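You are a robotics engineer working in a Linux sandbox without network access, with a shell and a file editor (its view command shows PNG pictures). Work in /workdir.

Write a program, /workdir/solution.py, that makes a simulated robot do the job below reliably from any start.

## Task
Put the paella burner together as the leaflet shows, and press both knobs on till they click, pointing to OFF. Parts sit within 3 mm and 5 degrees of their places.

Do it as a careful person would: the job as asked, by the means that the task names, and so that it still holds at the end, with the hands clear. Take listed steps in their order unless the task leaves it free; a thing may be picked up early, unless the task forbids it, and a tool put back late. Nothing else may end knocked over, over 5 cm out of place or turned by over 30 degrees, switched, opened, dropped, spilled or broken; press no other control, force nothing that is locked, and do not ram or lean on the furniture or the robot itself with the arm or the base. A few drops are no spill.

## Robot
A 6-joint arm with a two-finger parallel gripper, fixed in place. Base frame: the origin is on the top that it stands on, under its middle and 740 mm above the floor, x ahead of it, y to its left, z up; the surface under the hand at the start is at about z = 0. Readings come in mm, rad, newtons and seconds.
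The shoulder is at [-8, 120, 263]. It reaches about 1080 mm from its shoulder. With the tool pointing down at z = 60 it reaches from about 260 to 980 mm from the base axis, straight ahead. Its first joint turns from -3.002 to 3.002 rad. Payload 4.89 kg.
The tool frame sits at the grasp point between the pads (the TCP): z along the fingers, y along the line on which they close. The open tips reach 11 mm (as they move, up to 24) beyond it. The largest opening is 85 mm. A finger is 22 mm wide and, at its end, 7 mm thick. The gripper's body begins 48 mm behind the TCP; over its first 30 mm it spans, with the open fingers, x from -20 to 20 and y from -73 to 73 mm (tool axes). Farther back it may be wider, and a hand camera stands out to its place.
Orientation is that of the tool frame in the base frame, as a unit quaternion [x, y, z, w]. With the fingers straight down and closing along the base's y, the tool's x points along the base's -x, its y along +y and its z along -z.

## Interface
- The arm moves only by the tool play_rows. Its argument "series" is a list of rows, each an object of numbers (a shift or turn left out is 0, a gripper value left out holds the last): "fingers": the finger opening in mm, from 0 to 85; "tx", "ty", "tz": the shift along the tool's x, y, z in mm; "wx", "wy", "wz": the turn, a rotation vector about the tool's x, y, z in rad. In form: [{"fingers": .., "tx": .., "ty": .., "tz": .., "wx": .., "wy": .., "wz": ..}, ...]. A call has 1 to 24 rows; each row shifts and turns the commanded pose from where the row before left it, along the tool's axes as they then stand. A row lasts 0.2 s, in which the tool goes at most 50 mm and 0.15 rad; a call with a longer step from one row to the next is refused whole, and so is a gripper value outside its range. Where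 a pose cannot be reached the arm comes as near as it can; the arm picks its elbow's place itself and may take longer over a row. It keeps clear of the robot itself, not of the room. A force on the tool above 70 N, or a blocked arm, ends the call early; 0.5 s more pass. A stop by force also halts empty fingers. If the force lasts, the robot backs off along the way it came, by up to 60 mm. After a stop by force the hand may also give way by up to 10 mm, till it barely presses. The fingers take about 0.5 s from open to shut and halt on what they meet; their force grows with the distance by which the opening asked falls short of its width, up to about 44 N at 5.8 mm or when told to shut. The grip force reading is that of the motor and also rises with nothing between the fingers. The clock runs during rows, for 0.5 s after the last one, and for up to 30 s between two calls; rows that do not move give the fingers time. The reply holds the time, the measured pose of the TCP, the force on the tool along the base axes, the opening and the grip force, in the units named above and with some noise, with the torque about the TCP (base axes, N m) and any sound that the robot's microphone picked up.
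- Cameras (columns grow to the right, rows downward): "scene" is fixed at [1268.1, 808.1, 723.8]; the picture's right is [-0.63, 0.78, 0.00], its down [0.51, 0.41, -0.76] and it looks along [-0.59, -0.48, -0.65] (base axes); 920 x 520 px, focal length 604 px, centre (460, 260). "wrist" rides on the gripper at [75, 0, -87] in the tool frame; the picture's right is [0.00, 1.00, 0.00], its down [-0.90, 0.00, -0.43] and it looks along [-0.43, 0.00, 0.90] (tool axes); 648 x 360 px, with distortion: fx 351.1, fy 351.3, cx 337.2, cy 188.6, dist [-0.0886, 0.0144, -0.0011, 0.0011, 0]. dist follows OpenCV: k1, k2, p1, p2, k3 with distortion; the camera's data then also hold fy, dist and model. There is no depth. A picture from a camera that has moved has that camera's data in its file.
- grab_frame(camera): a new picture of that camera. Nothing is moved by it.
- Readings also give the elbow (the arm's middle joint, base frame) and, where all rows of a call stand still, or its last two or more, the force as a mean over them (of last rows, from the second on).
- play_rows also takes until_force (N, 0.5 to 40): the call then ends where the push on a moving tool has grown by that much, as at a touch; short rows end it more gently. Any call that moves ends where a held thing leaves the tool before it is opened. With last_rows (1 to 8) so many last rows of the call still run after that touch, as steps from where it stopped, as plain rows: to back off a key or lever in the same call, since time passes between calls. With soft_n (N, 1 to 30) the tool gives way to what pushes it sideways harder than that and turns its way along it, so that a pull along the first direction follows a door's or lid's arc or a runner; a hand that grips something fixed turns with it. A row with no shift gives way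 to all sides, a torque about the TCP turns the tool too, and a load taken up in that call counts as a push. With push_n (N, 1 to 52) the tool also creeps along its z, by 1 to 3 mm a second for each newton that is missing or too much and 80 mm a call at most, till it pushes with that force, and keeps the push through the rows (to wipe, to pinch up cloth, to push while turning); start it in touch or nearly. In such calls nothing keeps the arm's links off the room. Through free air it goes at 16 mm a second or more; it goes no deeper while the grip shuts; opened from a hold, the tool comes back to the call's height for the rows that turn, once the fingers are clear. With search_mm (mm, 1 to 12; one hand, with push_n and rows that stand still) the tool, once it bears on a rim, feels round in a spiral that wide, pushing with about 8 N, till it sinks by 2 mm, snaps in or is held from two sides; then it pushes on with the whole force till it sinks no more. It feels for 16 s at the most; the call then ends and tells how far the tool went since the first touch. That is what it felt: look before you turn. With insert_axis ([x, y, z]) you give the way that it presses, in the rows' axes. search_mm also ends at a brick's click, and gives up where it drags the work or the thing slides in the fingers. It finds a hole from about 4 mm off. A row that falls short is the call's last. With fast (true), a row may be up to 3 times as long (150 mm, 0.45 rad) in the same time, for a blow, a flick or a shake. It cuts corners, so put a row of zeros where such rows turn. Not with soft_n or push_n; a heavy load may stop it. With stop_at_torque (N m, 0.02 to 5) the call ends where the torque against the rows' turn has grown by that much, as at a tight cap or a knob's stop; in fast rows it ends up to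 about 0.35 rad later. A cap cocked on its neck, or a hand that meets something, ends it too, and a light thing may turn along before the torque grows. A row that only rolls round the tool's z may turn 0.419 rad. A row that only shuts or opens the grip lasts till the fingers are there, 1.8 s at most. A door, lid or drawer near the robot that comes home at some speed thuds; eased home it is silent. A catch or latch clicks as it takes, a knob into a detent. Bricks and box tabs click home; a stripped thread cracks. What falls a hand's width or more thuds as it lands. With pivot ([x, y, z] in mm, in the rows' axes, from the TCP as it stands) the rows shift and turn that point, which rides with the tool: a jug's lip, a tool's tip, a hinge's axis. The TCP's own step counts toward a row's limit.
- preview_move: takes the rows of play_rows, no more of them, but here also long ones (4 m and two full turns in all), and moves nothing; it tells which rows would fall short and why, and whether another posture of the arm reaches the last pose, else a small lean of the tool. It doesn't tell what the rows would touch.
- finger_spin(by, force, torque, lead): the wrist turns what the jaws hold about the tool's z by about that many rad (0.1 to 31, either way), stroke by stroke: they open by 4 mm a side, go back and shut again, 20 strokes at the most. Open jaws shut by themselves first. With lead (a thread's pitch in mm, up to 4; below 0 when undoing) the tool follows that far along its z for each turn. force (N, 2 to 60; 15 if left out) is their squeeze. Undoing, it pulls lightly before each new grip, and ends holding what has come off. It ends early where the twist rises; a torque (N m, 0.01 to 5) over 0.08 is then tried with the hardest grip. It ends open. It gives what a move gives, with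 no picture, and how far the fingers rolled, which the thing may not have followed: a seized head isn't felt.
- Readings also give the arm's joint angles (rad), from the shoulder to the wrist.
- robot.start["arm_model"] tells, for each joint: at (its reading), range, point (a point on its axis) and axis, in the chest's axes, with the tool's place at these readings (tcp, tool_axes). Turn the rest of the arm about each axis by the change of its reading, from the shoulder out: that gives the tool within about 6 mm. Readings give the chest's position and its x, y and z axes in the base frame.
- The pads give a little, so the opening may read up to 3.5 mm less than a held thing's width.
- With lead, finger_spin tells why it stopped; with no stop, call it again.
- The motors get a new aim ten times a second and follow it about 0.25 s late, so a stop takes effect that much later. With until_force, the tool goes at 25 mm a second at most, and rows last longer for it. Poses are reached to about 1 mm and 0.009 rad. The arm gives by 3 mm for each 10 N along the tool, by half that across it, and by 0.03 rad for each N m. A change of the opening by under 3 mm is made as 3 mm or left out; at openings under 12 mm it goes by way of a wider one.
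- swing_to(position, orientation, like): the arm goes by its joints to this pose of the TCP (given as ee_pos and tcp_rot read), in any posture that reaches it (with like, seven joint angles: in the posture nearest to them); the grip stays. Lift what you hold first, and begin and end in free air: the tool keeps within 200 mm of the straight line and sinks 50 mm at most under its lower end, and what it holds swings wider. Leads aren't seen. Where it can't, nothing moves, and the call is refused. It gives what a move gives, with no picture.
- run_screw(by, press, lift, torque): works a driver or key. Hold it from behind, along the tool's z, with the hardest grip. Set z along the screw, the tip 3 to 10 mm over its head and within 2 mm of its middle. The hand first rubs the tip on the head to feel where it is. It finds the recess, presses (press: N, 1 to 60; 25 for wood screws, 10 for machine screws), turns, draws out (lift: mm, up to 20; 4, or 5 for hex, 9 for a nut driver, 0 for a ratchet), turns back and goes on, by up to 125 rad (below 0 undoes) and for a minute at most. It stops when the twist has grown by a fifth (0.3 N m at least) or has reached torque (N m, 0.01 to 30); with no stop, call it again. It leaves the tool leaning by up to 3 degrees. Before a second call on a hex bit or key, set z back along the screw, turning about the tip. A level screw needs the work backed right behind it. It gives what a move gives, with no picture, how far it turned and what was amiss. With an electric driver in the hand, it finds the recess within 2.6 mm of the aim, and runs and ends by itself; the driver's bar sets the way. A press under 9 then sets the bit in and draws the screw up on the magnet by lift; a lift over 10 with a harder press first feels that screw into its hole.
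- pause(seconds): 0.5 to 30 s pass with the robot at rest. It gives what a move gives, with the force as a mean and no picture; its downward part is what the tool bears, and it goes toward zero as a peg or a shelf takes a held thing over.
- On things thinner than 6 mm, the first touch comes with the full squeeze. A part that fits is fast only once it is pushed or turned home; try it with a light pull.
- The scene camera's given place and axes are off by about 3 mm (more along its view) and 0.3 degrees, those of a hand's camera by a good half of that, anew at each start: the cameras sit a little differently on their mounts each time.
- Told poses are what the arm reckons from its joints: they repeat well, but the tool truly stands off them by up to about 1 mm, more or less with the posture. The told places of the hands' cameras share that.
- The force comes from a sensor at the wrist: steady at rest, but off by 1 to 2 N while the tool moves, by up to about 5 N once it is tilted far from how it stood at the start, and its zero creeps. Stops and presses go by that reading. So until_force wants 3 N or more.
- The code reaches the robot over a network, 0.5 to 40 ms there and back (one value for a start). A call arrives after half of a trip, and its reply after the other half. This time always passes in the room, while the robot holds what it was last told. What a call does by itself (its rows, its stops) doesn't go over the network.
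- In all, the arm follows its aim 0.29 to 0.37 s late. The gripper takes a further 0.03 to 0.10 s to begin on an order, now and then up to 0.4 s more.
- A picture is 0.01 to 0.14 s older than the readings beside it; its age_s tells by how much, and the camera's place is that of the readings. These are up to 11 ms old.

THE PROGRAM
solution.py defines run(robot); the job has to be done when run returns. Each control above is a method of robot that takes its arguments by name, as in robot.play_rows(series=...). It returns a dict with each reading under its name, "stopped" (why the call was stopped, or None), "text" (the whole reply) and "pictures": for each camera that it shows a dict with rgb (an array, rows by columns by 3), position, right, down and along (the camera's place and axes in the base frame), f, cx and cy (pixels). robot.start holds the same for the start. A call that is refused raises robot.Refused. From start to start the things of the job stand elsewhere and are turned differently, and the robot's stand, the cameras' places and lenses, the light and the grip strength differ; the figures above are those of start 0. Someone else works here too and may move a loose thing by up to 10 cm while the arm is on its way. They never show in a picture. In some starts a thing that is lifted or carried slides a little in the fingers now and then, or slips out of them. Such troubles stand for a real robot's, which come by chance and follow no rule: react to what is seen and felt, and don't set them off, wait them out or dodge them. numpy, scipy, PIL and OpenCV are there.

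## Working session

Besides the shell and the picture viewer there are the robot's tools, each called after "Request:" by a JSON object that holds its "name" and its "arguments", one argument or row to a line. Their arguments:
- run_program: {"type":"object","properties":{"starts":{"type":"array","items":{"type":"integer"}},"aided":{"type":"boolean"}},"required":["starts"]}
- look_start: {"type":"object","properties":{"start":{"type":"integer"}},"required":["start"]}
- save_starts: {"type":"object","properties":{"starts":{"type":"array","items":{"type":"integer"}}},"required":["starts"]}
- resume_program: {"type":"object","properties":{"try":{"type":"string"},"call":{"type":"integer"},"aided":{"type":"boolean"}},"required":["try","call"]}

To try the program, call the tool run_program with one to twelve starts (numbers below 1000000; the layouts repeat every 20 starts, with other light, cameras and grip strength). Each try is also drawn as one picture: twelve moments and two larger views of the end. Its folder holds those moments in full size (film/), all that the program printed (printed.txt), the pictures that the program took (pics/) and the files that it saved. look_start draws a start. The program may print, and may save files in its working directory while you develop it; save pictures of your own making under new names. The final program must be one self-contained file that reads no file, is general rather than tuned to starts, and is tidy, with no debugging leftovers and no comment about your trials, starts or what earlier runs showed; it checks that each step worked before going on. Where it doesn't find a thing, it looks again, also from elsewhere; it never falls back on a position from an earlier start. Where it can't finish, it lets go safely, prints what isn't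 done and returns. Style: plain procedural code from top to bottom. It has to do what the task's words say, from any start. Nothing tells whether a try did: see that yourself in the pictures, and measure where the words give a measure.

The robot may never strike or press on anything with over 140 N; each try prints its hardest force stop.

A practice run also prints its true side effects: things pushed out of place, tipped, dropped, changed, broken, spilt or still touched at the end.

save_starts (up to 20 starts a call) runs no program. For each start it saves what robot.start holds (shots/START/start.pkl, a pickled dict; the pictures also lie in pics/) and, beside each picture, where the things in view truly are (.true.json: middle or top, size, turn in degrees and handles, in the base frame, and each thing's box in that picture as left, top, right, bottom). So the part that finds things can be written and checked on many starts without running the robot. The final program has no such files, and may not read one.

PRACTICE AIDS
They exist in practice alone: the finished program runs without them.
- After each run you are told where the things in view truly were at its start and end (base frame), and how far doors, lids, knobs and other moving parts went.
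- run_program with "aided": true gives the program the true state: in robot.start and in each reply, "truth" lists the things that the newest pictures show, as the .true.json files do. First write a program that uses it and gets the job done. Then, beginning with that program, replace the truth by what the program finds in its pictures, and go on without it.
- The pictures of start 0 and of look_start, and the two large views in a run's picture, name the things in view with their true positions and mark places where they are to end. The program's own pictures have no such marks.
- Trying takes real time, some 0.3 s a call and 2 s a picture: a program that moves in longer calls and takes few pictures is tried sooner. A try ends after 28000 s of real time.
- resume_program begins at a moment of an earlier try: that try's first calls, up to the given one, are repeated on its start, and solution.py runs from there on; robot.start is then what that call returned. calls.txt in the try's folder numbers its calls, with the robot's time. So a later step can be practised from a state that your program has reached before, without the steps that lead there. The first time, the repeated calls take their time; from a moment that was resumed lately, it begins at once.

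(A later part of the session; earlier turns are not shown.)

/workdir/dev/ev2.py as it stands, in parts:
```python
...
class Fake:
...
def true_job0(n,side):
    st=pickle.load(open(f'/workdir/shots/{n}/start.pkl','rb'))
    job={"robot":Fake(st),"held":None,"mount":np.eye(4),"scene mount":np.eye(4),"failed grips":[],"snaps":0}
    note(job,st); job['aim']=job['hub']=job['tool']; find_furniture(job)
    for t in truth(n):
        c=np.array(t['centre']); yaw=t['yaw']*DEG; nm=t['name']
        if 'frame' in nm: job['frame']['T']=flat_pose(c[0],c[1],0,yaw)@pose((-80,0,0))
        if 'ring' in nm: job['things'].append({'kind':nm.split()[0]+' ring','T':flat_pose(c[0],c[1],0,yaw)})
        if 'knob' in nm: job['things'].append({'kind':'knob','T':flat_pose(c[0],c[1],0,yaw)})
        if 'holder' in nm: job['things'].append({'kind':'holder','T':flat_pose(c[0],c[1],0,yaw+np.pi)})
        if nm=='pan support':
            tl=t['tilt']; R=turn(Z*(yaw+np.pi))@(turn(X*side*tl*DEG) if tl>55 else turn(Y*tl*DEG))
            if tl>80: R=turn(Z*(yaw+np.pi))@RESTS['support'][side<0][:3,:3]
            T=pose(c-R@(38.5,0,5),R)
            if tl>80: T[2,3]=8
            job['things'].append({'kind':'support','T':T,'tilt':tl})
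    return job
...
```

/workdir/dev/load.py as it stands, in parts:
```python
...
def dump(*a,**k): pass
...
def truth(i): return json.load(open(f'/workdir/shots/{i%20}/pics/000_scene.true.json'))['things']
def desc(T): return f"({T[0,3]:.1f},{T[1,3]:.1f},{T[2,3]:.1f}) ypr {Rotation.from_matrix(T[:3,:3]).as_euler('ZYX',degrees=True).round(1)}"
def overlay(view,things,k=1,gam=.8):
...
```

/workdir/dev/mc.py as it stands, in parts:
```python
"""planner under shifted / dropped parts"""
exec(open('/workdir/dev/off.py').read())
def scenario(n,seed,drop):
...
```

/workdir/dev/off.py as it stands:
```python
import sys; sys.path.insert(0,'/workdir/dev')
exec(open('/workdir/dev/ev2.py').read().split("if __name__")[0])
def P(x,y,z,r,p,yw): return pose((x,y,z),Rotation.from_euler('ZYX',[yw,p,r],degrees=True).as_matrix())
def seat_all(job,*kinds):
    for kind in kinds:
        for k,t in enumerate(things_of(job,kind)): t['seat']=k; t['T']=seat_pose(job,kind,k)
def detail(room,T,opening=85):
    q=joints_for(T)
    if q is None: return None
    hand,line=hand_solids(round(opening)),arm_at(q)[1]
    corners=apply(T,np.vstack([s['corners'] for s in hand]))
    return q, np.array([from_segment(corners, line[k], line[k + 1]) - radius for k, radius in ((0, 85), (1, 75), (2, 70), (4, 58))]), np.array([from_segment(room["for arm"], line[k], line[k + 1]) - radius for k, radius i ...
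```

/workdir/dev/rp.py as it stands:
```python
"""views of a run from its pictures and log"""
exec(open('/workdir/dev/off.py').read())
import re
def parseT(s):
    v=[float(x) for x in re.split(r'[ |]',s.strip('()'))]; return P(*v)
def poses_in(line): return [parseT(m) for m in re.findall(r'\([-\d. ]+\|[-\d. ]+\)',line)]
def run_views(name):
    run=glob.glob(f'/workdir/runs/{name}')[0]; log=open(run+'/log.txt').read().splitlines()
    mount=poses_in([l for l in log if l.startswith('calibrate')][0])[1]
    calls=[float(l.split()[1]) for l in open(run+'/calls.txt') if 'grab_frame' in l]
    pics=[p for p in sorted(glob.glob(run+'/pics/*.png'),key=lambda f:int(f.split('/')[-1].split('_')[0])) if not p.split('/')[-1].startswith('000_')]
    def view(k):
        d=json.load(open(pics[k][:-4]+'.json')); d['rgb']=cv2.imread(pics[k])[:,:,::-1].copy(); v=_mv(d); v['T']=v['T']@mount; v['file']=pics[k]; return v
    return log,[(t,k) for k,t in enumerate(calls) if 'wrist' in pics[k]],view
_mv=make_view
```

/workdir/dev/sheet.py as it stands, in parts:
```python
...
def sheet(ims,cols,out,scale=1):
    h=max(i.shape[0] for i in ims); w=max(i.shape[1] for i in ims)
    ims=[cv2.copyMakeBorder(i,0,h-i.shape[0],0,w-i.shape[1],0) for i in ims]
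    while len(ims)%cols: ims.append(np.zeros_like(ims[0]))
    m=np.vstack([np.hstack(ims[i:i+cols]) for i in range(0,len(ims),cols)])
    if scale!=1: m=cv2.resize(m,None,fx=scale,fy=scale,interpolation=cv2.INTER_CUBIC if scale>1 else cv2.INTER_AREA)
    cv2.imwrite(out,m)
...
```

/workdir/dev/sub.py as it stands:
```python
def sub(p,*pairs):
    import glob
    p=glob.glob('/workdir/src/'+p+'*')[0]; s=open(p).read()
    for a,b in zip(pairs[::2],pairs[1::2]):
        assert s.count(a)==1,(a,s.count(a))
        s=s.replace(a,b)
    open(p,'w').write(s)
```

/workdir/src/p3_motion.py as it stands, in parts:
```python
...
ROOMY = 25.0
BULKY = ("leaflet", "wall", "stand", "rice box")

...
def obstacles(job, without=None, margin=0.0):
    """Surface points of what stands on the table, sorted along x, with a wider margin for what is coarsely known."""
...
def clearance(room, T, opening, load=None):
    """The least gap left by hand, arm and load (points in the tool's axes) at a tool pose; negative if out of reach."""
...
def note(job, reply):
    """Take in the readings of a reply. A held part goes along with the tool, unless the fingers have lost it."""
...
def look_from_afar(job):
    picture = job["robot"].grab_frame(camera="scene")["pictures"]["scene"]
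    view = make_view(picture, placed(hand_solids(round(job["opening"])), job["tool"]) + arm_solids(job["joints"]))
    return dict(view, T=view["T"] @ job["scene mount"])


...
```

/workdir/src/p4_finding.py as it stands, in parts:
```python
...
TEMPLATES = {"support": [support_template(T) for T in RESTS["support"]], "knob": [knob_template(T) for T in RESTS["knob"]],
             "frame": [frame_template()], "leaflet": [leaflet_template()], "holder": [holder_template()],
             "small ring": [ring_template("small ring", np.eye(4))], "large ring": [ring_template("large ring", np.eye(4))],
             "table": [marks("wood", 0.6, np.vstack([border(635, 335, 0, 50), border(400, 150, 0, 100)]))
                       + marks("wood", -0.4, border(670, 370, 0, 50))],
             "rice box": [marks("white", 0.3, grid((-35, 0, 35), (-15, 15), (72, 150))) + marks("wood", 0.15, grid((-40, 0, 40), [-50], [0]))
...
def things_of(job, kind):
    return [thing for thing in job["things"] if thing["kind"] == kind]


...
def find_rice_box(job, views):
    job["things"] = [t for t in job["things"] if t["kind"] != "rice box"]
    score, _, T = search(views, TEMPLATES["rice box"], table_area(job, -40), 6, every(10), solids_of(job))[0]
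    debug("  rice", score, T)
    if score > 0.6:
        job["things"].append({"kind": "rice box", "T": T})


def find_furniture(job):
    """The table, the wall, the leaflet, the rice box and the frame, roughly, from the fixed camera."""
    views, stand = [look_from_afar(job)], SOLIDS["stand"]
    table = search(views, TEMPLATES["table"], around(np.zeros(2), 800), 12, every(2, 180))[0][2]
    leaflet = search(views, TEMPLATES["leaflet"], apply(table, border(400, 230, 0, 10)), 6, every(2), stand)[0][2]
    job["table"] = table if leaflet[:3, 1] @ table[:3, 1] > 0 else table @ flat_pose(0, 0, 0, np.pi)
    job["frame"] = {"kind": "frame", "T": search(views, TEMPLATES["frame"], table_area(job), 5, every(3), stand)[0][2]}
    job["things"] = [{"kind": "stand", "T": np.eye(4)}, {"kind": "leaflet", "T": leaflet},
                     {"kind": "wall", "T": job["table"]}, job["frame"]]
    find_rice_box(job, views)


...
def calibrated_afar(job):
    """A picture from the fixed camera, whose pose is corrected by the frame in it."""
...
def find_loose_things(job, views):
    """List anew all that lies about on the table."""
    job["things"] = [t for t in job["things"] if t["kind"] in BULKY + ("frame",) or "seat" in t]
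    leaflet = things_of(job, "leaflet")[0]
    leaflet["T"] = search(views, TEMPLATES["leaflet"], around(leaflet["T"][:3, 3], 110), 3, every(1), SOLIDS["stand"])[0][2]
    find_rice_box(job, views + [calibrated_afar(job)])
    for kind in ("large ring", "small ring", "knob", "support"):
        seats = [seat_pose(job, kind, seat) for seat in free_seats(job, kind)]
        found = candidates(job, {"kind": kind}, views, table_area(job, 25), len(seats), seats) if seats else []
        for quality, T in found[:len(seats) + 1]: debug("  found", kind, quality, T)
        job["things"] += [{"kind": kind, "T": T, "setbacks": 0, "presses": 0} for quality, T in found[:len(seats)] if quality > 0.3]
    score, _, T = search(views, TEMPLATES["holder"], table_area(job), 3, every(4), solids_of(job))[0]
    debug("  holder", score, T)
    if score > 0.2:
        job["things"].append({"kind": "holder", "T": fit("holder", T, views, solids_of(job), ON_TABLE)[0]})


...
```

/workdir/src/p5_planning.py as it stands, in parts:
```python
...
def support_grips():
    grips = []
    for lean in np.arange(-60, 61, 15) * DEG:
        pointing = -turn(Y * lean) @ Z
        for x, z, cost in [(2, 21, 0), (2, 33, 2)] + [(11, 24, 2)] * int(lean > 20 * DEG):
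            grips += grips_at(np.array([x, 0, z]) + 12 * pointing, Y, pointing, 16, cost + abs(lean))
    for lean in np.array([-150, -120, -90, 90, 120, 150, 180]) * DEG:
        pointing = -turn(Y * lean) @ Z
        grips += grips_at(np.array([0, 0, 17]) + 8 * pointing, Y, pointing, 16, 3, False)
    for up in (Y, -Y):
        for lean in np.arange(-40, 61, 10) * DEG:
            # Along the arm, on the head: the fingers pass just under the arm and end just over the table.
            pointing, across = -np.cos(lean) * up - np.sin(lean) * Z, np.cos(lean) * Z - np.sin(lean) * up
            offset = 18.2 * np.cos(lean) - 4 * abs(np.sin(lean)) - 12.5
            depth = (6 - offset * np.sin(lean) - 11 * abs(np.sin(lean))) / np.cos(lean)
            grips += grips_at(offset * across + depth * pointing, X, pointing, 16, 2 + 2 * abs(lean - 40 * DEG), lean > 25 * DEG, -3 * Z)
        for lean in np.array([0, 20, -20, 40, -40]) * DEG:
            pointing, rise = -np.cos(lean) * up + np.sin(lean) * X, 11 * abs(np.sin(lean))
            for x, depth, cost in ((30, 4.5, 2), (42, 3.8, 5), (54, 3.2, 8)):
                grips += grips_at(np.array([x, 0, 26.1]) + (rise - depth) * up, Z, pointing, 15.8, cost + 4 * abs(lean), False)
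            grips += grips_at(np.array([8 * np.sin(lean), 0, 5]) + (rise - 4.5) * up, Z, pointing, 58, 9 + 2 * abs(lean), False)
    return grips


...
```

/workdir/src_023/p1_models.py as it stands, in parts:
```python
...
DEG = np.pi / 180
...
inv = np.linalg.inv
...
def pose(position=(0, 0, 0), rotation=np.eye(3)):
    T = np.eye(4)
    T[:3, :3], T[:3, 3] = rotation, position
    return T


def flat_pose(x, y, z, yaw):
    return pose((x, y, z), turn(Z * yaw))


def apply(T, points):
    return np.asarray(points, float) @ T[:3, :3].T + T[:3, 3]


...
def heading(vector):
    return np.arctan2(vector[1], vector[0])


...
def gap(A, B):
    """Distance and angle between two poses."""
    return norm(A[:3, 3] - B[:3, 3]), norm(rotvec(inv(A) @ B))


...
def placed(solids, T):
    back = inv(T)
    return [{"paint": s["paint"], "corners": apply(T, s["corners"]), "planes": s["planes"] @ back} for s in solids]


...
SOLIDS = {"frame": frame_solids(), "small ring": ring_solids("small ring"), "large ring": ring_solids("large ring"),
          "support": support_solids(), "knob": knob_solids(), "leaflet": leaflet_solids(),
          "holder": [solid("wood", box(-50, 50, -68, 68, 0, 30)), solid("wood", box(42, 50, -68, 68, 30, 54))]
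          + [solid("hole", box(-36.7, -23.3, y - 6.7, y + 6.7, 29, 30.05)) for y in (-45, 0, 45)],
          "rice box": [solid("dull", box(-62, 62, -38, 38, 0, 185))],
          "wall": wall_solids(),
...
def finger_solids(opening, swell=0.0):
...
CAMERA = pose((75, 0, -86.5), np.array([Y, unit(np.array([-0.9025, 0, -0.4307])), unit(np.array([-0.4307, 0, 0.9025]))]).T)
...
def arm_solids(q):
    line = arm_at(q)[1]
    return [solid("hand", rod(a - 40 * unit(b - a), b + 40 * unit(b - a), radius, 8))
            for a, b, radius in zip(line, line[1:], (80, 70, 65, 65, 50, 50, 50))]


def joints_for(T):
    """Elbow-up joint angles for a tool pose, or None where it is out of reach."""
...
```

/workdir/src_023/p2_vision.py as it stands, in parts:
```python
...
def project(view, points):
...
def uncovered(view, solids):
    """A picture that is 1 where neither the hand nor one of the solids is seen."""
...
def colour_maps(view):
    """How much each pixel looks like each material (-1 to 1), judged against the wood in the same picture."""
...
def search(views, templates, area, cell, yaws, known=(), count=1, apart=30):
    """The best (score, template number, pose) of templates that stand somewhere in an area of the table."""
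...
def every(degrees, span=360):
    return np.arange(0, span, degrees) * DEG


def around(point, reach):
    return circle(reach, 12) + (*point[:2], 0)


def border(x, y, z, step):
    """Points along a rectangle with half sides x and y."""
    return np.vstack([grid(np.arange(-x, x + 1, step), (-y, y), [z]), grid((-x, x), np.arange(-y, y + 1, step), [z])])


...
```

View /tmp/a.png

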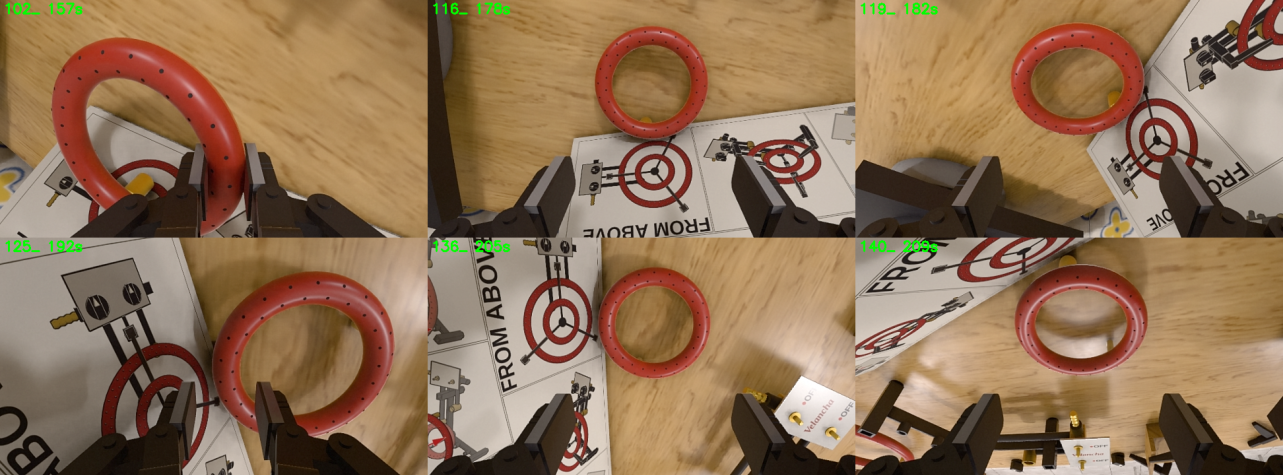

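View /workdir/runs/024_start42/film.png

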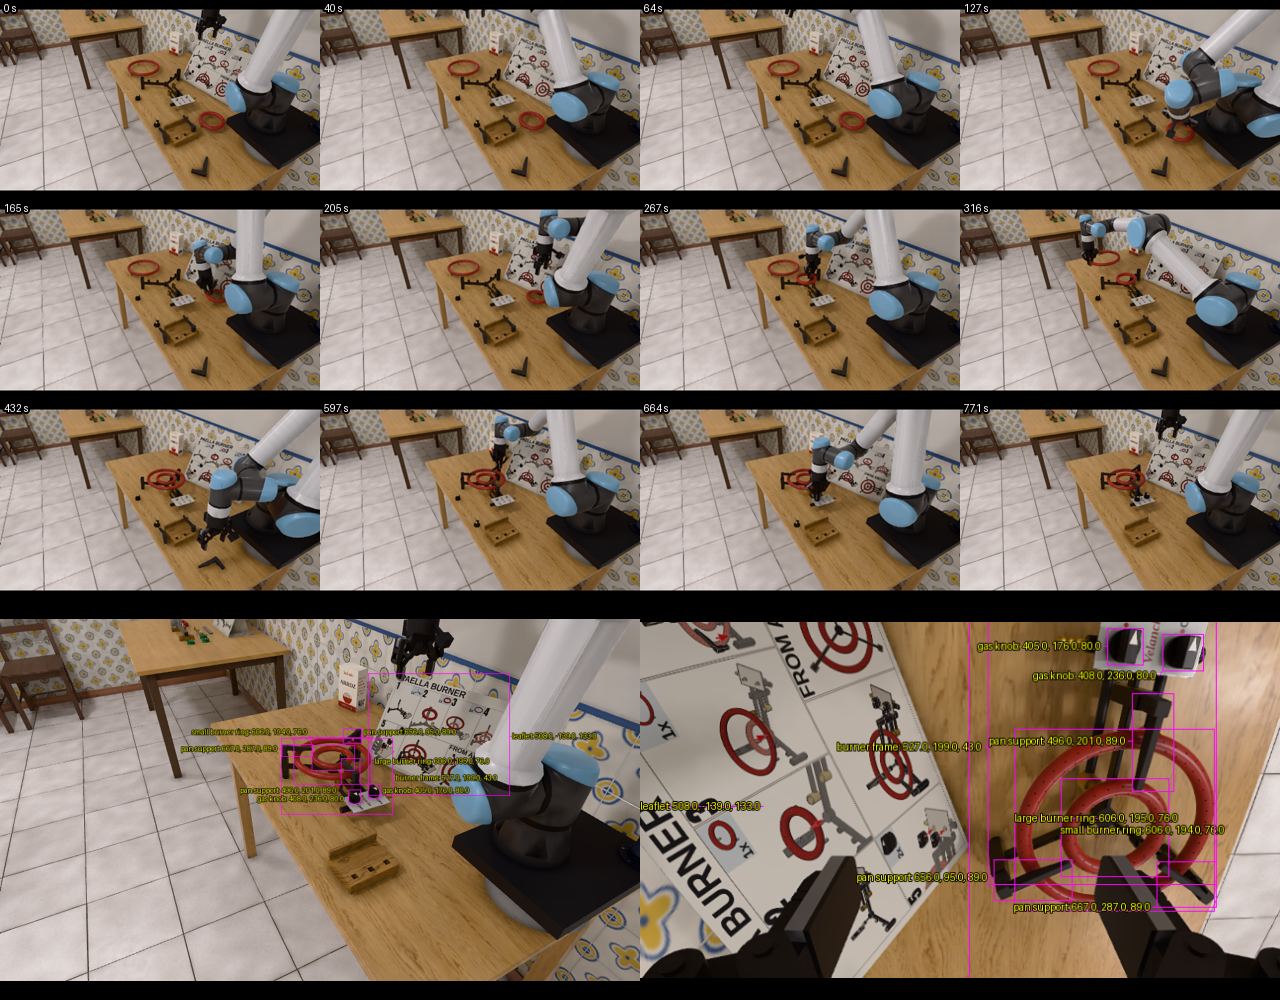

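```bash
cd /workdir && export OMP_NUM_THREADS=1 OPENBLAS_NUM_THREADS=1 && cat > dev/lf.py <<'E'
exec(open('/workdir/dev/rp.py').read())
def sweep_views(name):
    log,ts,view=run_views(name)
    t1=float([l for l in log if l.startswith('==')][0].split('(')[0].split()[-1])
    ks=[k for t,k in ts if t<=t1+.1][7:]
    mount=poses_in([l for l in log if l.startswith('calibrate')][0])[1]
    vs=[view(k) for k in ks]
    for v in vs:
        tool=v['T']@inv(mount)@inv(CAMERA); v['hand']=placed(finger_solids(85,1.2),tool); q=joints_for(tool)
        if q is not None: v['hand']+=arm_solids(q)[:4]
    return vs
def first_job(name):
    run=glob.glob(f'/workdir/runs/{name}')[0]; n=int(name.split('start')[1])
    st=pickle.load(open(f'/workdir/shots/{n%20}/start.pkl','rb'))
    pics=sorted(glob.glob(run+'/pics/*scene.png'),key=lambda f:int(f.split('/')[-1].split('_')[0]))
    d=json.load(open(pics[1][:-4]+'.json')); d['rgb']=cv2.imread(pics[1])[:,:,::-1].copy(); st['pictures']['scene']=d
    job={"robot":Fake(st),"held":None,"mount":np.eye(4),"scene mount":np.eye(4),"failed grips":[],"snaps":0}
    note(job,st); job['aim']=job['tool']; find_furniture(job); return job
def true_leaflet(n):
    for t in truth(n):
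        if t['name']=='leaflet': return flat_pose(*t['centre'][:2],0,t['yaw']*DEG)
if __name__=='__main__':
  for name in sys.argv[1:]:
    job=first_job(name); vs=sweep_views(name); L=things_of(job,'leaflet')[0]['T']; TL=true_leaflet(int(name.split('start')[1]))
    s,_,L2=search(vs,TEMPLATES['leaflet'],around(L[:3,3],110),3,every(1),SOLIDS['stand'])[0]
    B=inv(TL) if TL is not None else np.eye(4)
    print(name,len(vs),TL is not None,desc(B@L),'->',desc(B@L2),round(s,2),flush=True)
E
python dev/lf.py $(ls runs | grep ^024)
```

```text
024_start40 8 False (540.0,38.0,0.0) ypr [-176.    0.    0.] -> (535.0,21.0,0.0) ypr [-175.    0.    0.] 0.95
024_start41 8 False (456.0,-10.0,0.0) ypr [-172.    0.    0.] -> (454.0,-12.0,0.0) ypr [-173.    0.    0.] 0.94
024_start42 8 True (-311.1,55.4,0.0) ypr [-55.   0.   0.] -> (-227.7,65.6,0.0) ypr [-54.   0.   0.] 0.5
024_start44 8 True (-6.9,-98.8,0.0) ypr [-0.  0.  0.] -> (-4.6,-93.9,0.0) ypr [-0.  0.  0.] 0.97
024_start46 7 False (104.0,-474.0,0.0) ypr [90.  0.  0.] -> (93.0,-467.0,0.0) ypr [93.  0.  0.] 0.94
024_start48 8 True (-2.7,-102.3,0.0) ypr [1. 0. 0.] -> (-1.1,-94.2,0.0) ypr [-0.  0.  0.] 0.95
024_start49 8 False (798.0,-100.0,0.0) ypr [126.   0.   0.] -> (766.0,-105.0,0.0) ypr [136.   0.   0.] 0.49
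024_start52 8 True (-9.0,-92.0,0.0) ypr [0. 0. 0.] -> (-4.0,-93.0,0.0) ypr [0. 0. 0.] 0.95
024_start53 8 True (-0.6,-101.8,0.0) ypr [-1.  0.  0.] -> (-2.6,-94.0,0.0) ypr [-0.  0.  0.] 0.95
024_start55 8 True (-2.4,-91.1,0.0) ypr [1. 0. 0.] -> (-1.3,-95.0,0.0) ypr [0. 0. 0.] 0.94
024_start56 8 True (-1.2,-80.7,0.0) ypr [-1.  0.  0.] -> (1.4,-93.5,0.0) ypr [-1.  0.  0.] 0.95
```

Request:
{"name": "save_starts", "arguments": {
  "starts": [60,61,62,63,64,65,66,67,68,69,70,71,72,73,74,75,76,77,78,79]
}}

```text
shots/60: start.pkl, pics/000_scene.true.json, pics/000_wrist.true.json
shots/61: start.pkl, pics/000_scene.true.json, pics/000_wrist.true.json
shots/62: start.pkl, pics/000_scene.true.json, pics/000_wrist.true.json
shots/63: start.pkl, pics/000_scene.true.json, pics/000_wrist.true.json
shots/64: start.pkl, pics/000_scene.true.json, pics/000_wrist.true.json
shots/65: start.pkl, pics/000_scene.true.json, pics/000_wrist.true.json
shots/66: start.pkl, pics/000_scene.true.json, pics/000_wrist.true.json
start 67: the simulator could not run this start; take another
shots/68: start.pkl, pics/000_scene.true.json, pics/000_wrist.true.json
shots/69: start.pkl, pics/000_scene.true.json, pics/000_wrist.true.json
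shots/70: start.pkl, pics/000_scene.true.json, pics/000_wrist.true.json
shots/71: start.pkl, pics/000_scene.true.json, pics/000_wrist.true.json
shots/72: start.pkl, pics/000_scene.true.json, pics/000_wrist.true.json
shots/73: start.pkl, pics/000_scene.true.json, pics/000_wrist.true.json
shots/74: start.pkl, pics/000_scene.true.json, pics/000_wrist.true.json
shots/75: start.pkl, pics/000_scene.true.json, pics/000_wrist.true.json
shots/76: start.pkl, pics/000_scene.true.json, pics/000_wrist.true.json
shots/77: start.pkl, pics/000_scene.true.json, pics/000_wrist.true.json
shots/78: start.pkl, pics/000_scene.true.json, pics/000_wrist.true.json
shots/79: start.pkl, pics/000_scene.true.json, pics/000_wrist.true.json
```

```bash
cd /workdir && export OMP_NUM_THREADS=1 OPENBLAS_NUM_THREADS=1 && cat > dev/lf2.py <<'E'
exec(open('/workdir/dev/lf.py').read().split("if __name__=='__main__':\n  for name")[0])
ims=[]
for name in ('024_start42','024_start49'):
    job=first_job(name); job['scene mount']=np.eye(4); v=look_from_afar(job); m=colour_maps(v)
    im=overlay(v,[('leaflet',things_of(job,'leaflet')[0]['T'])],1,1)
    mp=(np.dstack([m['white'],m['wood'],m['red']])*.5+.5)*255*(.4+.6*uncovered(v,SOLIDS['stand'])[...,None])
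    ims.append(np.hstack([im[:420,250:900],mp.astype(np.uint8)[:420,250:900]]))
cv2.imwrite('/tmp/a.png',np.vstack(ims))
E
python dev/lf2.py
```

```text
(no output)
```

View /tmp/a.png

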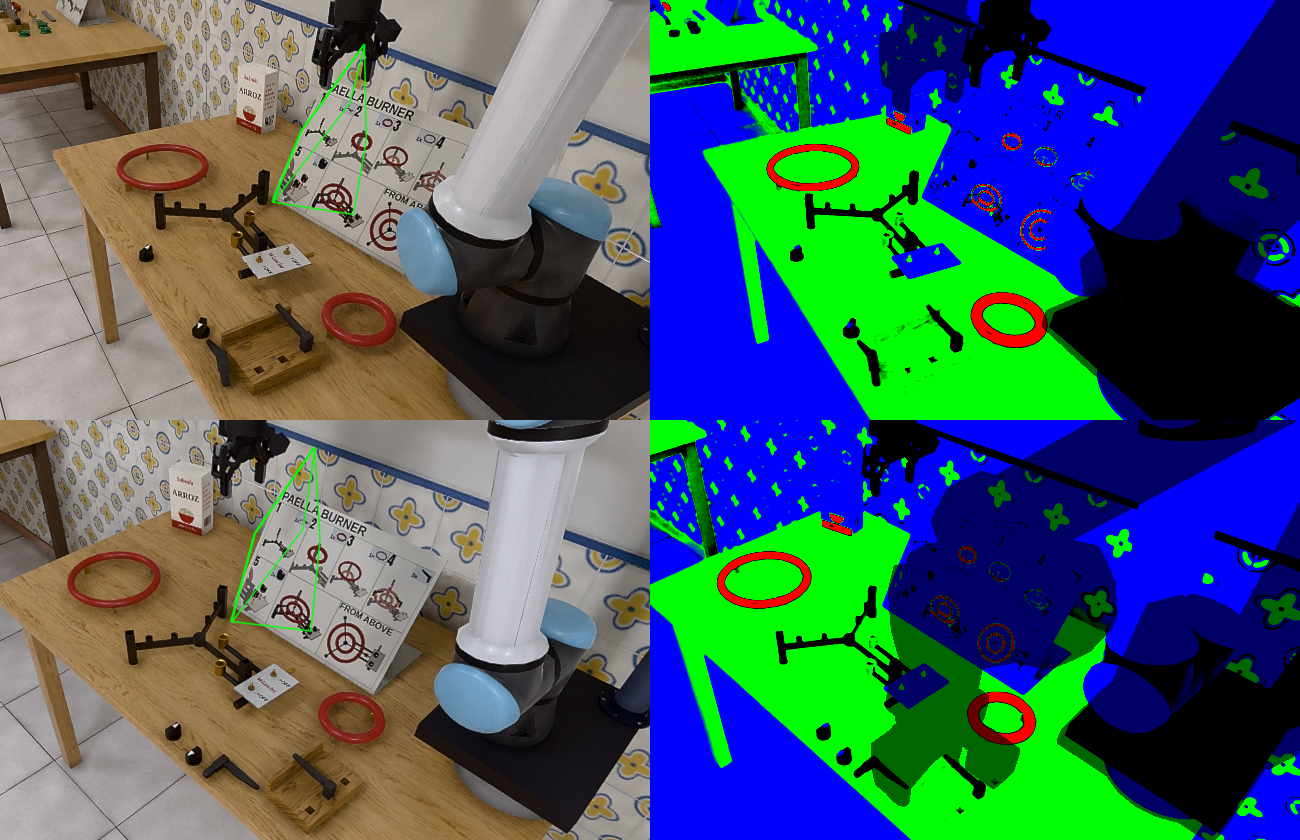

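```bash
cd /workdir && export OMP_NUM_THREADS=1 OPENBLAS_NUM_THREADS=1 && python - <<'E'
exec(open('dev/sub.py').read())
sub('p4','''def find_furniture(job):''','''def find_leaflet(table, views, cell, facing):
    """The leaflet stands about parallel to the table's long sides."""
    yaws = [heading(table[:3, 0]) + side + lean * DEG for side in facing for lean in np.arange(-24, 25, cell / 3)]
    score, _, T = search(views, TEMPLATES["leaflet"], apply(table, border(450, 260, 0, 10)), cell, yaws, SOLIDS["stand"])[0]
    debug("  leaflet", score, T, inv(table) @ T)
    return T


def find_furniture(job):''',
'''    leaflet = search(views, TEMPLATES["leaflet"], apply(table, border(400, 230, 0, 10)), 6, every(2), stand)[0][2]
''','''    leaflet = find_leaflet(table, views, 6, (0, np.pi))
''',
'''    leaflet = things_of(job, "leaflet")[0]
    leaflet["T"] = search(views, TEMPLATES["leaflet"], around(leaflet["T"][:3, 3], 110), 3, every(1), SOLIDS["stand"])[0][2]
    find_rice_box(job, views + [calibrated_afar(job)])
''','''    all_views = views + [calibrated_afar(job)]
    things_of(job, "leaflet")[0]["T"] = find_leaflet(job["table"], all_views, 3, (0,))
    find_rice_box(job, all_views)
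''')
sub('p5','''depth = (6 - offset''','''depth = (5.2 - offset''','((30, 4.5, 2), (42, 3.8, 5), (54, 3.2, 8))','((30, 3.5, 2), (42, 2.9, 5), (54, 2.3, 8))')
E
cat > dev/lf3.py <<'E'
exec(open('/workdir/dev/off.py').read())
def debug(*a): print(*[desc(x) if getattr(x,"shape",0)==(4,4) else (round(float(x),2) if isinstance(x,float) else x) for x in a],end=' ')
ims=[]
for n in map(int,sys.argv[2:]):
    st=pickle.load(open(f'/workdir/shots/{n}/start.pkl','rb'))
    job={"robot":Fake(st),"held":None,"mount":np.eye(4),"scene mount":np.eye(4),"failed grips":[],"snaps":0}
    print(n,end=' '); note(job,st); job['aim']=job['tool']; find_furniture(job)
    fr=[t for t in truth(n) if 'frame' in t['name']]
    if fr: print('| frame',desc(inv(flat_pose(*fr[0]['centre'][:2],0,fr[0]['yaw']*DEG)@pose((-80,0,0)))@job['frame']['T']),end='')
    print(flush=True)
    v=look_from_afar(job); im=overlay(v,[(t['kind'],t['T']) for t in job['things'] if t['kind'] in('leaflet','rice box')],1,1)
    cv2.polylines(im,[project(v,apply(job['table'],np.array([(650,350,0),(-650,350,0),(-650,-350,0),(650,-350,0.)]))).astype(np.int32)],True,(255,0,0),2)
    cv2.putText(im,str(n),(5,40),0,1.5,(0,0,255),3); ims.append(im)
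sheet(ims,4,sys.argv[1],.42)
E
(python dev/lf3.py /tmp/a.png $(seq 0 19) > /tmp/l1.txt & python dev/lf3.py /tmp/b.png 60 61 62 63 64 65 66 $(seq 68 79) > /tmp/l2.txt; wait); cat /tmp/l1.txt /tmp/l2.txt | sed 's/ypr//g; s/  */ /g; s/,0.0)/)/g; s/ -\?0\. -\?0\. \?\]/]/g' | cut -c1-170
```

```text
0 leaflet 0.94 (532.0,32.0) [-174.] (-12.0,-116.0) [-174.] rice 0.9 (1074.0,-90.0) [-160.] | frame (-4.0,-1.9) [-1.]
1 leaflet 0.56 (460.0,2.0) [-174.] (-72.0,-86.0) [-174.] rice 0.89 (1056.0,-144.0) [-160.] | frame (2.4,-7.8) [-1.]
2 leaflet 0.84 (478.0,-16.0) [-170.] (-78.0,-104.0) [-170.] rice 0.42 (1110.0,-162.0) [140.] | frame (0.8,1.9) [-0.]
3 leaflet 0.93 (634.0,62.0) [10.] (90.0,82.0) [10.] rice 0.55 (36.0,234.0) [-10.] | frame (-0.9,4.2) [0.]
4 leaflet 0.84 (520.0,14.0) [-176.] (-24.0,-74.0) [-176.] rice 0.83 (1062.0,-162.0) [-170.] | frame (3.8,-0.7) [2.]
5 leaflet 0.94 (478.0,-16.0) [178.] (-66.0,-92.0) [178.] rice 0.88 (1074.0,-162.0) [-160.] | frame (1.5,-4.5) [-0.]
6 leaflet 0.86 (92.0,-464.0) [94.] (-72.0,92.0) [4.] rice 0.83 (-60.0,-906.0) [100.] | frame (2.0,4.0) [0.]
7 leaflet 0.89 (116.0,-494.0) [90.] (-42.0,68.0) [0.] rice 0.83 (-48.0,-978.0) [110.] | frame (-7.4,-8.4) [0.]
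8 leaflet 0.88 (520.0,26.0) [178.] (-36.0,-110.0) [178.] rice 0.83 (1062.0,-102.0) [-160.] | frame (-1.0,-1.0) [0.]
9 leaflet 0.87 (496.0,32.0) [180.] (-60.0,-56.0) [180.] rice 0.88 (1074.0,-156.0) [-160.] | frame (-3.0,-2.8) [1.]
10 leaflet 0.9 (478.0,-64.0) [-170.] (-78.0,-92.0) [-170.] rice 0.85 (1068.0,-210.0) [-160.] | frame (-1.0,2.0) [0.]
11 leaflet 0.9 (460.0,56.0) [178.] (-84.0,-68.0) [178.] rice 0.88 (1062.0,-120.0) [-170.] | frame (-0.5,-3.4) [0.]
12 leaflet 0.95 (622.0,-16.0) [180.] (78.0,-104.0) [180.] rice 0.9 (1068.0,-156.0) [-160.] | frame (2.0,-0.6) [-1.]
13 leaflet 0.7 (514.0,-40.0) [172.] (-30.0,-128.0) [172.] rice 0.46 (1074.0,-156.0) [-160.] | frame (5.8,4.4) [-1.]
14 leaflet 0.92 (472.0,-16.0) [-178.] (-72.0,-104.0) [-178.] rice 0.89 (1062.0,-168.0) [-160.] | frame (5.0,-0.3) [1.]
15 leaflet 0.81 (152.0,-440.0) [90.] (12.0,32.0) [0.] rice 0.85 (-54.0,-978.0) [110.] | frame (0.0,-1.0) [0.]
16 leaflet 0.87 (86.0,-470.0) [82.] (-66.0,98.0) [-8.] rice 0.75 (-54.0,-936.0) [110.] | frame (-8.9,-4.7) [-0.]
17 leaflet 0.95 (556.0,2.0) [-176.] (12.0,-86.0) [-176.] rice 0.43 (1146.0,66.0) [160.] | frame (-0.0,-5.7) [-0.]
18 leaflet 0.92 (472.0,2.0) [180.] (-72.0,-86.0) [180.] rice 0.89 (1074.0,-156.0) [-160.] | frame (-1.0,-4.0) [0.]
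19 leaflet 0.8 (562.0,8.0) [-178.] (6.0,-68.0) [-178.] rice 0.92 (1080.0,-168.0) [-170.] | frame (-2.8,5.9) [1.]
60 leaflet 0.91 (526.0,20.0) [-174.] (-30.0,-116.0) [-174.] rice 0.95 (1062.0,-114.0) [-170.] | frame (-2.1,0.1) [-1.]
61 leaflet 0.89 (472.0,2.0) [-172.] (-72.0,-86.0) [-172.] rice 0.91 (1068.0,-150.0) [-170.] | frame (-9.6,-8.8) [-1.]
62 leaflet 0.84 (484.0,-16.0) [-170.] (-60.0,-116.0) [-170.] rice 0.92 (1068.0,-162.0) [-170.] | frame (-2.4,4.7) [-0.]
63 leaflet 0.91 (640.0,56.0) [10.] (84.0,88.0) [10.] rice 0.68 (60.0,222.0) [-10.] | frame (5.7,-3.1) [0.]
64 leaflet 0.86 (508.0,2.0) [-176.] (-36.0,-86.0) [-176.] rice 0.81 (1068.0,-168.0) [-170.] | frame (-0.9,4.7) [2.]
65 leaflet 0.92 (478.0,-16.0) [178.] (-78.0,-92.0) [178.] rice 0.79 (1074.0,-162.0) [-160.] | frame (2.1,0.9) [-0.]
66 leaflet 0.81 (98.0,-464.0) [94.] (-60.0,86.0) [4.] rice 0.91 (-60.0,-912.0) [100.] | frame (0.0,-6.0) [0.]
68 leaflet 0.94 (532.0,20.0) [178.] (-24.0,-116.0) [178.] rice 0.28 (1122.0,-114.0) [140.] | frame (-1.0,-1.0) [0.]
69 leaflet 0.82 (490.0,32.0) [180.] (-54.0,-56.0) [180.] rice 0.92 (1068.0,-150.0) [-160.] | frame (9.0,-2.0) [1.]
70 leaflet 0.86 (478.0,-64.0) [-170.] (-78.0,-128.0) [-170.] rice 0.94 (1068.0,-204.0) [-170.] | frame (-6.0,-9.0) [0.]
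71 leaflet 0.85 (472.0,62.0) [178.] (-84.0,-74.0) [178.] rice 0.9 (1074.0,-102.0) [-170.] | frame (1.8,-1.8) [0.]
72 leaflet 0.93 (616.0,-16.0) [180.] (60.0,-104.0) [180.] rice 0.89 (1062.0,-162.0) [-170.] | frame (-0.0,-0.6) [-1.]
73 leaflet 0.94 (520.0,-34.0) [172.] (-36.0,-122.0) [172.] rice 0.91 (1074.0,-156.0) [-160.] | frame (-6.0,-1.0) [-1.]
74 leaflet 0.94 (490.0,-4.0) [180.] (-54.0,-92.0) [180.] rice 0.88 (1062.0,-162.0) [-170.] | frame (0.1,-5.4) [1.]
75 leaflet 0.83 (152.0,-446.0) [90.] (6.0,32.0) [0.] rice 0.59 (-54.0,-1014.0) [90.] | frame (0.0,-1.0) [0.]
76 leaflet 0.88 (86.0,-452.0) [82.] (-60.0,122.0) [-8.] rice 0.66 (-48.0,-894.0) [100.] | frame (8.0,-2.8) [-0.]
77 leaflet 0.92 (544.0,-4.0) [-178.] (0.0,-92.0) [-178.] rice 0.9 (1056.0,-168.0) [-170.] | frame (5.5,-1.2) [-0.]
78 leaflet 0.83 (466.0,14.0) [178.] (-90.0,-74.0) [178.] rice 0.8 (1050.0,-156.0) [-170.] | frame (7.0,-9.0) [0.]
79 leaflet 0.82 (568.0,8.0) [-178.] (12.0,-80.0) [-178.] rice 0.32 (1116.0,-162.0) [150.] | frame (2.1,3.7) [1.]
```

View /tmp/b.png

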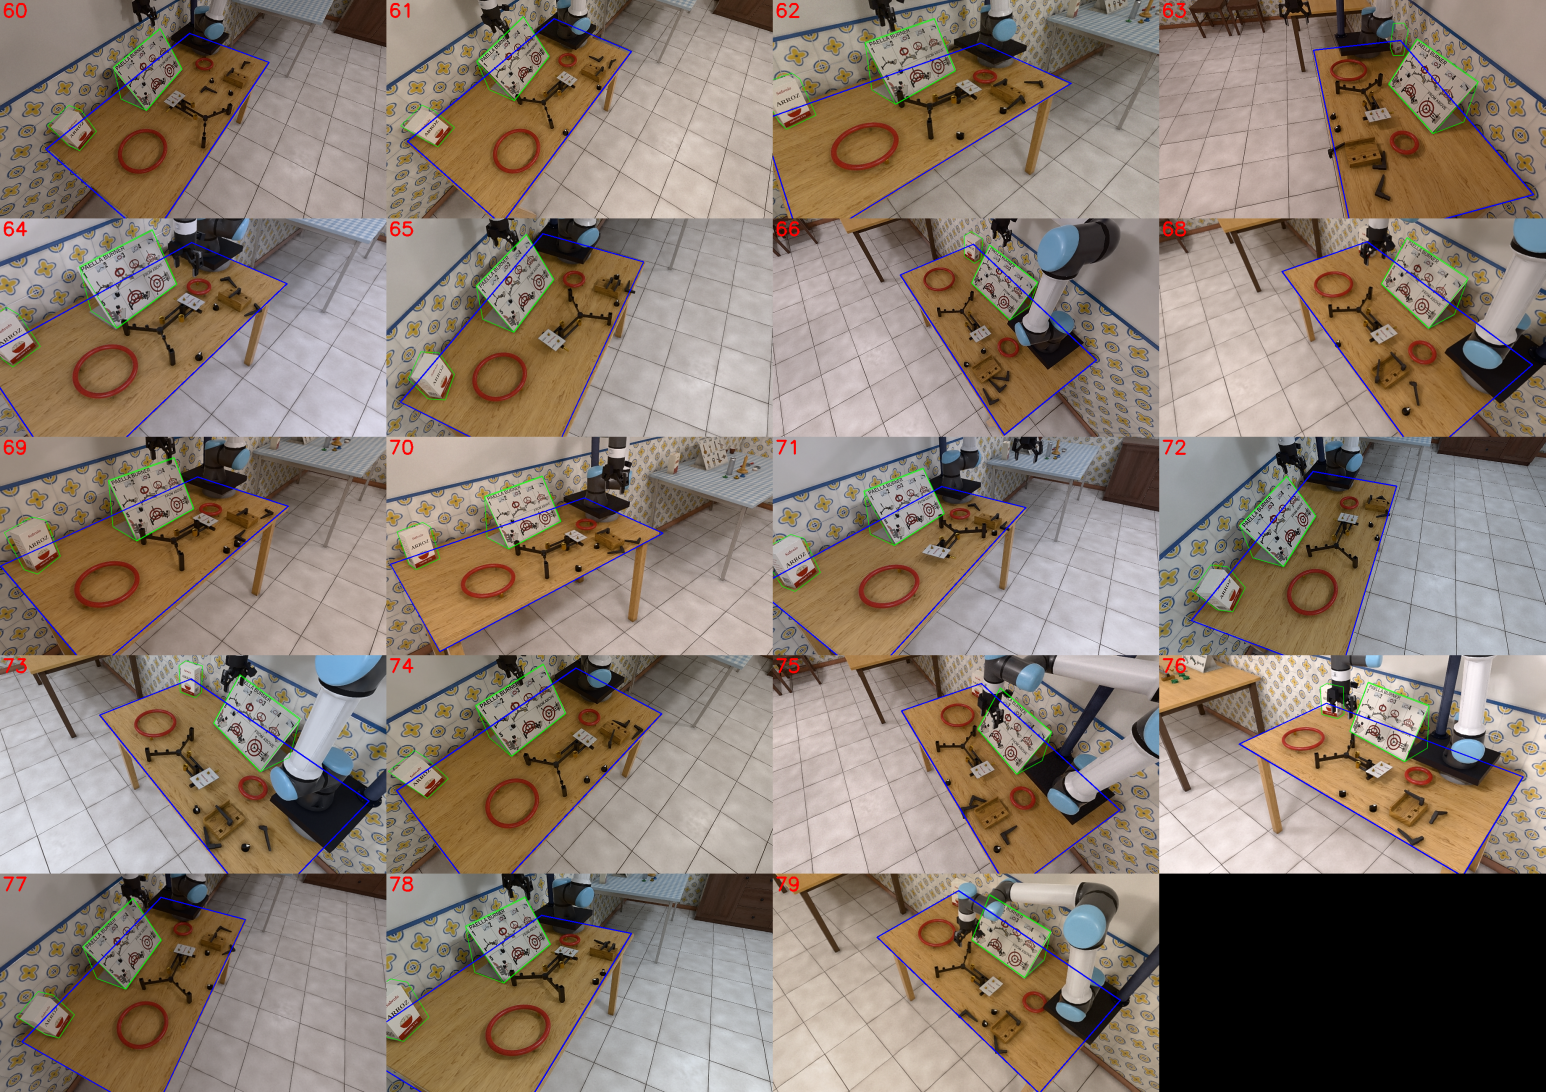

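Request:
{"name": "save_starts", "arguments": {
  "starts": [80,81,82,83,84,85,86,88,89,90,91,92,93,94,95,96,97,98,99,42]
}}

```text
shots/80: start.pkl, pics/000_scene.true.json, pics/000_wrist.true.json
shots/81: start.pkl, pics/000_scene.true.json, pics/000_wrist.true.json
shots/82: start.pkl, pics/000_scene.true.json, pics/000_wrist.true.json
shots/83: start.pkl, pics/000_scene.true.json, pics/000_wrist.true.json
shots/84: start.pkl, pics/000_scene.true.json, pics/000_wrist.true.json
shots/85: start.pkl, pics/000_scene.true.json, pics/000_wrist.true.json
shots/86: start.pkl, pics/000_scene.true.json, pics/000_wrist.true.json
shots/88: start.pkl, pics/000_scene.true.json, pics/000_wrist.true.json
shots/89: start.pkl, pics/000_scene.true.json, pics/000_wrist.true.json
shots/90: start.pkl, pics/000_scene.true.json, pics/000_wrist.true.json
shots/91: start.pkl, pics/000_scene.true.json, pics/000_wrist.true.json
shots/92: start.pkl, pics/000_scene.true.json, pics/000_wrist.true.json
shots/93: start.pkl, pics/000_scene.true.json, pics/000_wrist.true.json
shots/94: start.pkl, pics/000_scene.true.json, pics/000_wrist.true.json
shots/95: start.pkl, pics/000_scene.true.json, pics/000_wrist.true.json
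shots/96: start.pkl, pics/000_scene.true.json, pics/000_wrist.true.json
shots/97: start.pkl, pics/000_scene.true.json, pics/000_wrist.true.json
start 98: the simulator could not run this start; take another
shots/99: start.pkl, pics/000_scene.true.json, pics/000_wrist.true.json
shots/42: start.pkl, pics/000_scene.true.json, pics/000_wrist.true.json
```

Request:
{"name": "save_starts", "arguments": {
  "starts": [100,101,102,103,104,105,106,108,109,110,111,112,113,114,115,116,117,118,119,49]
}}

```text
shots/100: start.pkl, pics/000_scene.true.json, pics/000_wrist.true.json
shots/101: start.pkl, pics/000_scene.true.json, pics/000_wrist.true.json
shots/102: start.pkl, pics/000_scene.true.json, pics/000_wrist.true.json
shots/103: start.pkl, pics/000_scene.true.json, pics/000_wrist.true.json
shots/104: start.pkl, pics/000_scene.true.json, pics/000_wrist.true.json
shots/105: start.pkl, pics/000_scene.true.json, pics/000_wrist.true.json
shots/106: start.pkl, pics/000_scene.true.json, pics/000_wrist.true.json
shots/108: start.pkl, pics/000_scene.true.json, pics/000_wrist.true.json
shots/109: start.pkl, pics/000_scene.true.json, pics/000_wrist.true.json
shots/110: start.pkl, pics/000_scene.true.json, pics/000_wrist.true.json
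shots/111: start.pkl, pics/000_scene.true.json, pics/000_wrist.true.json
shots/112: start.pkl, pics/000_scene.true.json, pics/000_wrist.true.json
shots/113: start.pkl, pics/000_scene.true.json, pics/000_wrist.true.json
shots/114: start.pkl, pics/000_scene.true.json, pics/000_wrist.true.json
shots/115: start.pkl, pics/000_scene.true.json, pics/000_wrist.true.json
shots/116: start.pkl, pics/000_scene.true.json, pics/000_wrist.true.json
shots/117: start.pkl, pics/000_scene.true.json, pics/000_wrist.true.json
shots/118: start.pkl, pics/000_scene.true.json, pics/000_wrist.true.json
shots/119: start.pkl, pics/000_scene.true.json, pics/000_wrist.true.json
shots/49: start.pkl, pics/000_scene.true.json, pics/000_wrist.true.json
```

Request:
{"name": "save_starts", "arguments": {
  "starts": [120,121,122,123,124,125,126,127,128,129,130,131,132,133,134,135,136,137,138,139]
}}

```text
shots/120: start.pkl, pics/000_scene.true.json, pics/000_wrist.true.json
shots/121: start.pkl, pics/000_scene.true.json, pics/000_wrist.true.json
shots/122: start.pkl, pics/000_scene.true.json, pics/000_wrist.true.json
shots/123: start.pkl, pics/000_scene.true.json, pics/000_wrist.true.json
shots/124: start.pkl, pics/000_scene.true.json, pics/000_wrist.true.json
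shots/125: start.pkl, pics/000_scene.true.json, pics/000_wrist.true.json
shots/126: start.pkl, pics/000_scene.true.json, pics/000_wrist.true.json
shots/127: start.pkl, pics/000_scene.true.json, pics/000_wrist.true.json
shots/128: start.pkl, pics/000_scene.true.json, pics/000_wrist.true.json
shots/129: start.pkl, pics/000_scene.true.json, pics/000_wrist.true.json
shots/130: start.pkl, pics/000_scene.true.json, pics/000_wrist.true.json
shots/131: start.pkl, pics/000_scene.true.json, pics/000_wrist.true.json
shots/132: start.pkl, pics/000_scene.true.json, pics/000_wrist.true.json
shots/133: start.pkl, pics/000_scene.true.json, pics/000_wrist.true.json
shots/134: start.pkl, pics/000_scene.true.json, pics/000_wrist.true.json
shots/135: start.pkl, pics/000_scene.true.json, pics/000_wrist.true.json
shots/136: start.pkl, pics/000_scene.true.json, pics/000_wrist.true.json
shots/137: start.pkl, pics/000_scene.true.json, pics/000_wrist.true.json
shots/138: start.pkl, pics/000_scene.true.json, pics/000_wrist.true.json
shots/139: start.pkl, pics/000_scene.true.json, pics/000_wrist.true.json
```

Request:
{"name": "save_starts", "arguments": {
  "starts": [140,141,142,143,144,145,146,147,148,149,150,151,152,153,154,155,156,157,158,159]
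}}

```text
shots/140: start.pkl, pics/000_scene.true.json, pics/000_wrist.true.json
shots/141: start.pkl, pics/000_scene.true.json, pics/000_wrist.true.json
shots/142: start.pkl, pics/000_scene.true.json, pics/000_wrist.true.json
shots/143: start.pkl, pics/000_scene.true.json, pics/000_wrist.true.json
shots/144: start.pkl, pics/000_scene.true.json, pics/000_wrist.true.json
shots/145: start.pkl, pics/000_scene.true.json, pics/000_wrist.true.json
shots/146: start.pkl, pics/000_scene.true.json, pics/000_wrist.true.json
shots/147: start.pkl, pics/000_scene.true.json, pics/000_wrist.true.json
shots/148: start.pkl, pics/000_scene.true.json, pics/000_wrist.true.json
shots/149: start.pkl, pics/000_scene.true.json, pics/000_wrist.true.json
shots/150: start.pkl, pics/000_scene.true.json, pics/000_wrist.true.json
shots/151: start.pkl, pics/000_scene.true.json, pics/000_wrist.true.json
shots/152: start.pkl, pics/000_scene.true.json, pics/000_wrist.true.json
shots/153: start.pkl, pics/000_scene.true.json, pics/000_wrist.true.json
shots/154: start.pkl, pics/000_scene.true.json, pics/000_wrist.true.json
shots/155: start.pkl, pics/000_scene.true.json, pics/000_wrist.true.json
shots/156: start.pkl, pics/000_scene.true.json, pics/000_wrist.true.json
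shots/157: start.pkl, pics/000_scene.true.json, pics/000_wrist.true.json
shots/158: start.pkl, pics/000_scene.true.json, pics/000_wrist.true.json
shots/159: start.pkl, pics/000_scene.true.json, pics/000_wrist.true.json
```

```bash
cd /workdir && export OMP_NUM_THREADS=1 OPENBLAS_NUM_THREADS=1 && cat > dev/lf4.py <<'E'
"""first look on many saved starts: outliers against the layout's median"""
exec(open('/workdir/dev/off.py').read())
import os
from multiprocessing import Pool
def one(n):
    global debug
    sc=[]
    def debug(*a): sc.append(a[1])
    st=pickle.load(open(f'/workdir/shots/{n}/start.pkl','rb'))
    job={"robot":Fake(st),"held":None,"mount":np.eye(4),"scene mount":np.eye(4),"failed grips":[],"snaps":0}
    note(job,st); job['aim']=job['tool']; find_furniture(job)
    r=things_of(job,'rice box')
    return n,dict(table=job['table'],leaflet=things_of(job,'leaflet')[0]['T'],frame=job['frame']['T'],rice=r[0]['T'] if r else None),sc,clearance(obstacles(job),job['tool'],85),job['tool'],job['joints']
if __name__=='__main__':
    res=Pool(2).map(one,sorted(int(d) for d in os.listdir('/workdir/shots')))
    pickle.dump(res,open('/tmp/lf4.pkl','wb'))
    worst={}
    for n,d,sc,cl,tool,q in res:
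        for k,T in d.items():
            if T is None: print(n,k,'none',end='; '); continue
            mates=[e[k] for m,e,*_ in res if m%20==n%20 and e[k] is not None]
            ref=min(mates,key=lambda A:sum(gap(A,B)[0]+100*gap(A,B)[1] for B in mates))
            dd,a=gap(ref,T)
            if dd>(40 if k=='rice' else 25) or a>(25 if k=='rice' else 4.5)*DEG: print('\n',n,k,round(dd),round(a/DEG),np.round(sc,2),end='; ')
        jj=joints_for(tool)
        if cl<10 or jj is None or np.abs(jj-q).max()>.05: print('\n',n,'start clearance',cl,jj,q)
    print(len(res),'lowest leaflet scores',sorted((round(r[2][0],2),r[0]) for r in res)[:8])
E
time python dev/lf4.py
```

```text
2 rice none; 3 rice none; 13 rice none; 17 rice none; 
 60 start clearance -16.94152742234482 [-0.62 -0.22  1.96  1.74  1.57 -0.62] [-0.61 -0.22  1.96  1.74  1.57 -0.62]

 66 start clearance -14.902445697880701 [-1.91  0.14  1.59  1.72  1.57 -1.91] [-1.91  0.14  1.58  1.72  1.57 -1.91]
68 rice none; 
 70 table 38 0 [0.86 0.94]; 75 rice none; 
 76 table 27 0 [0.88 0.66]; 79 rice none; 
 80 table 27 0 [0.94 0.89]; 
 80 start clearance 7.680919935457382 [-0.86 -0.42  2.27  1.86  1.57 -0.86] [-0.85 -0.41  2.27  1.85  1.57 -0.86]
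83 rice none; 
 86 leaflet 48 2 [0.67 0.74]; 88 rice none; 92 rice none; 103 rice none; 
 103 start clearance 6.300850000000011 [0.04 0.2  1.75 1.95 1.57 0.04] [0.04 0.2  1.75 1.96 1.57 0.04]

 108 start clearance 3.170978618445929 [-0.33  0.2   1.72  1.93  1.57 -0.33] [-0.33  0.2   1.72  1.93  1.57 -0.33]

 110 table 27 0 [0.88 0.79]; 116 rice none; 118 rice none; 123 rice none; 
 127 start clearance -21.70750818046926 [-1.94  0.17  1.68  1.85  1.57 -1.94] [-1.94  0.17  1.68  1.85  1.57 -1.94]
128 rice none; 143 rice none; 147 rice none; 
 155 leaflet 42 0 [0.68 0.95]; 118 lowest leaflet scores [(0.56, 1), (0.61, 141), (0.65, 42), (0.67, 86), (0.68, 155), (0.7, 13), (0.76, 82), (0.79, 102)]
real	0m22.479s
user	0m39.355s
sys	0m1.693s
```

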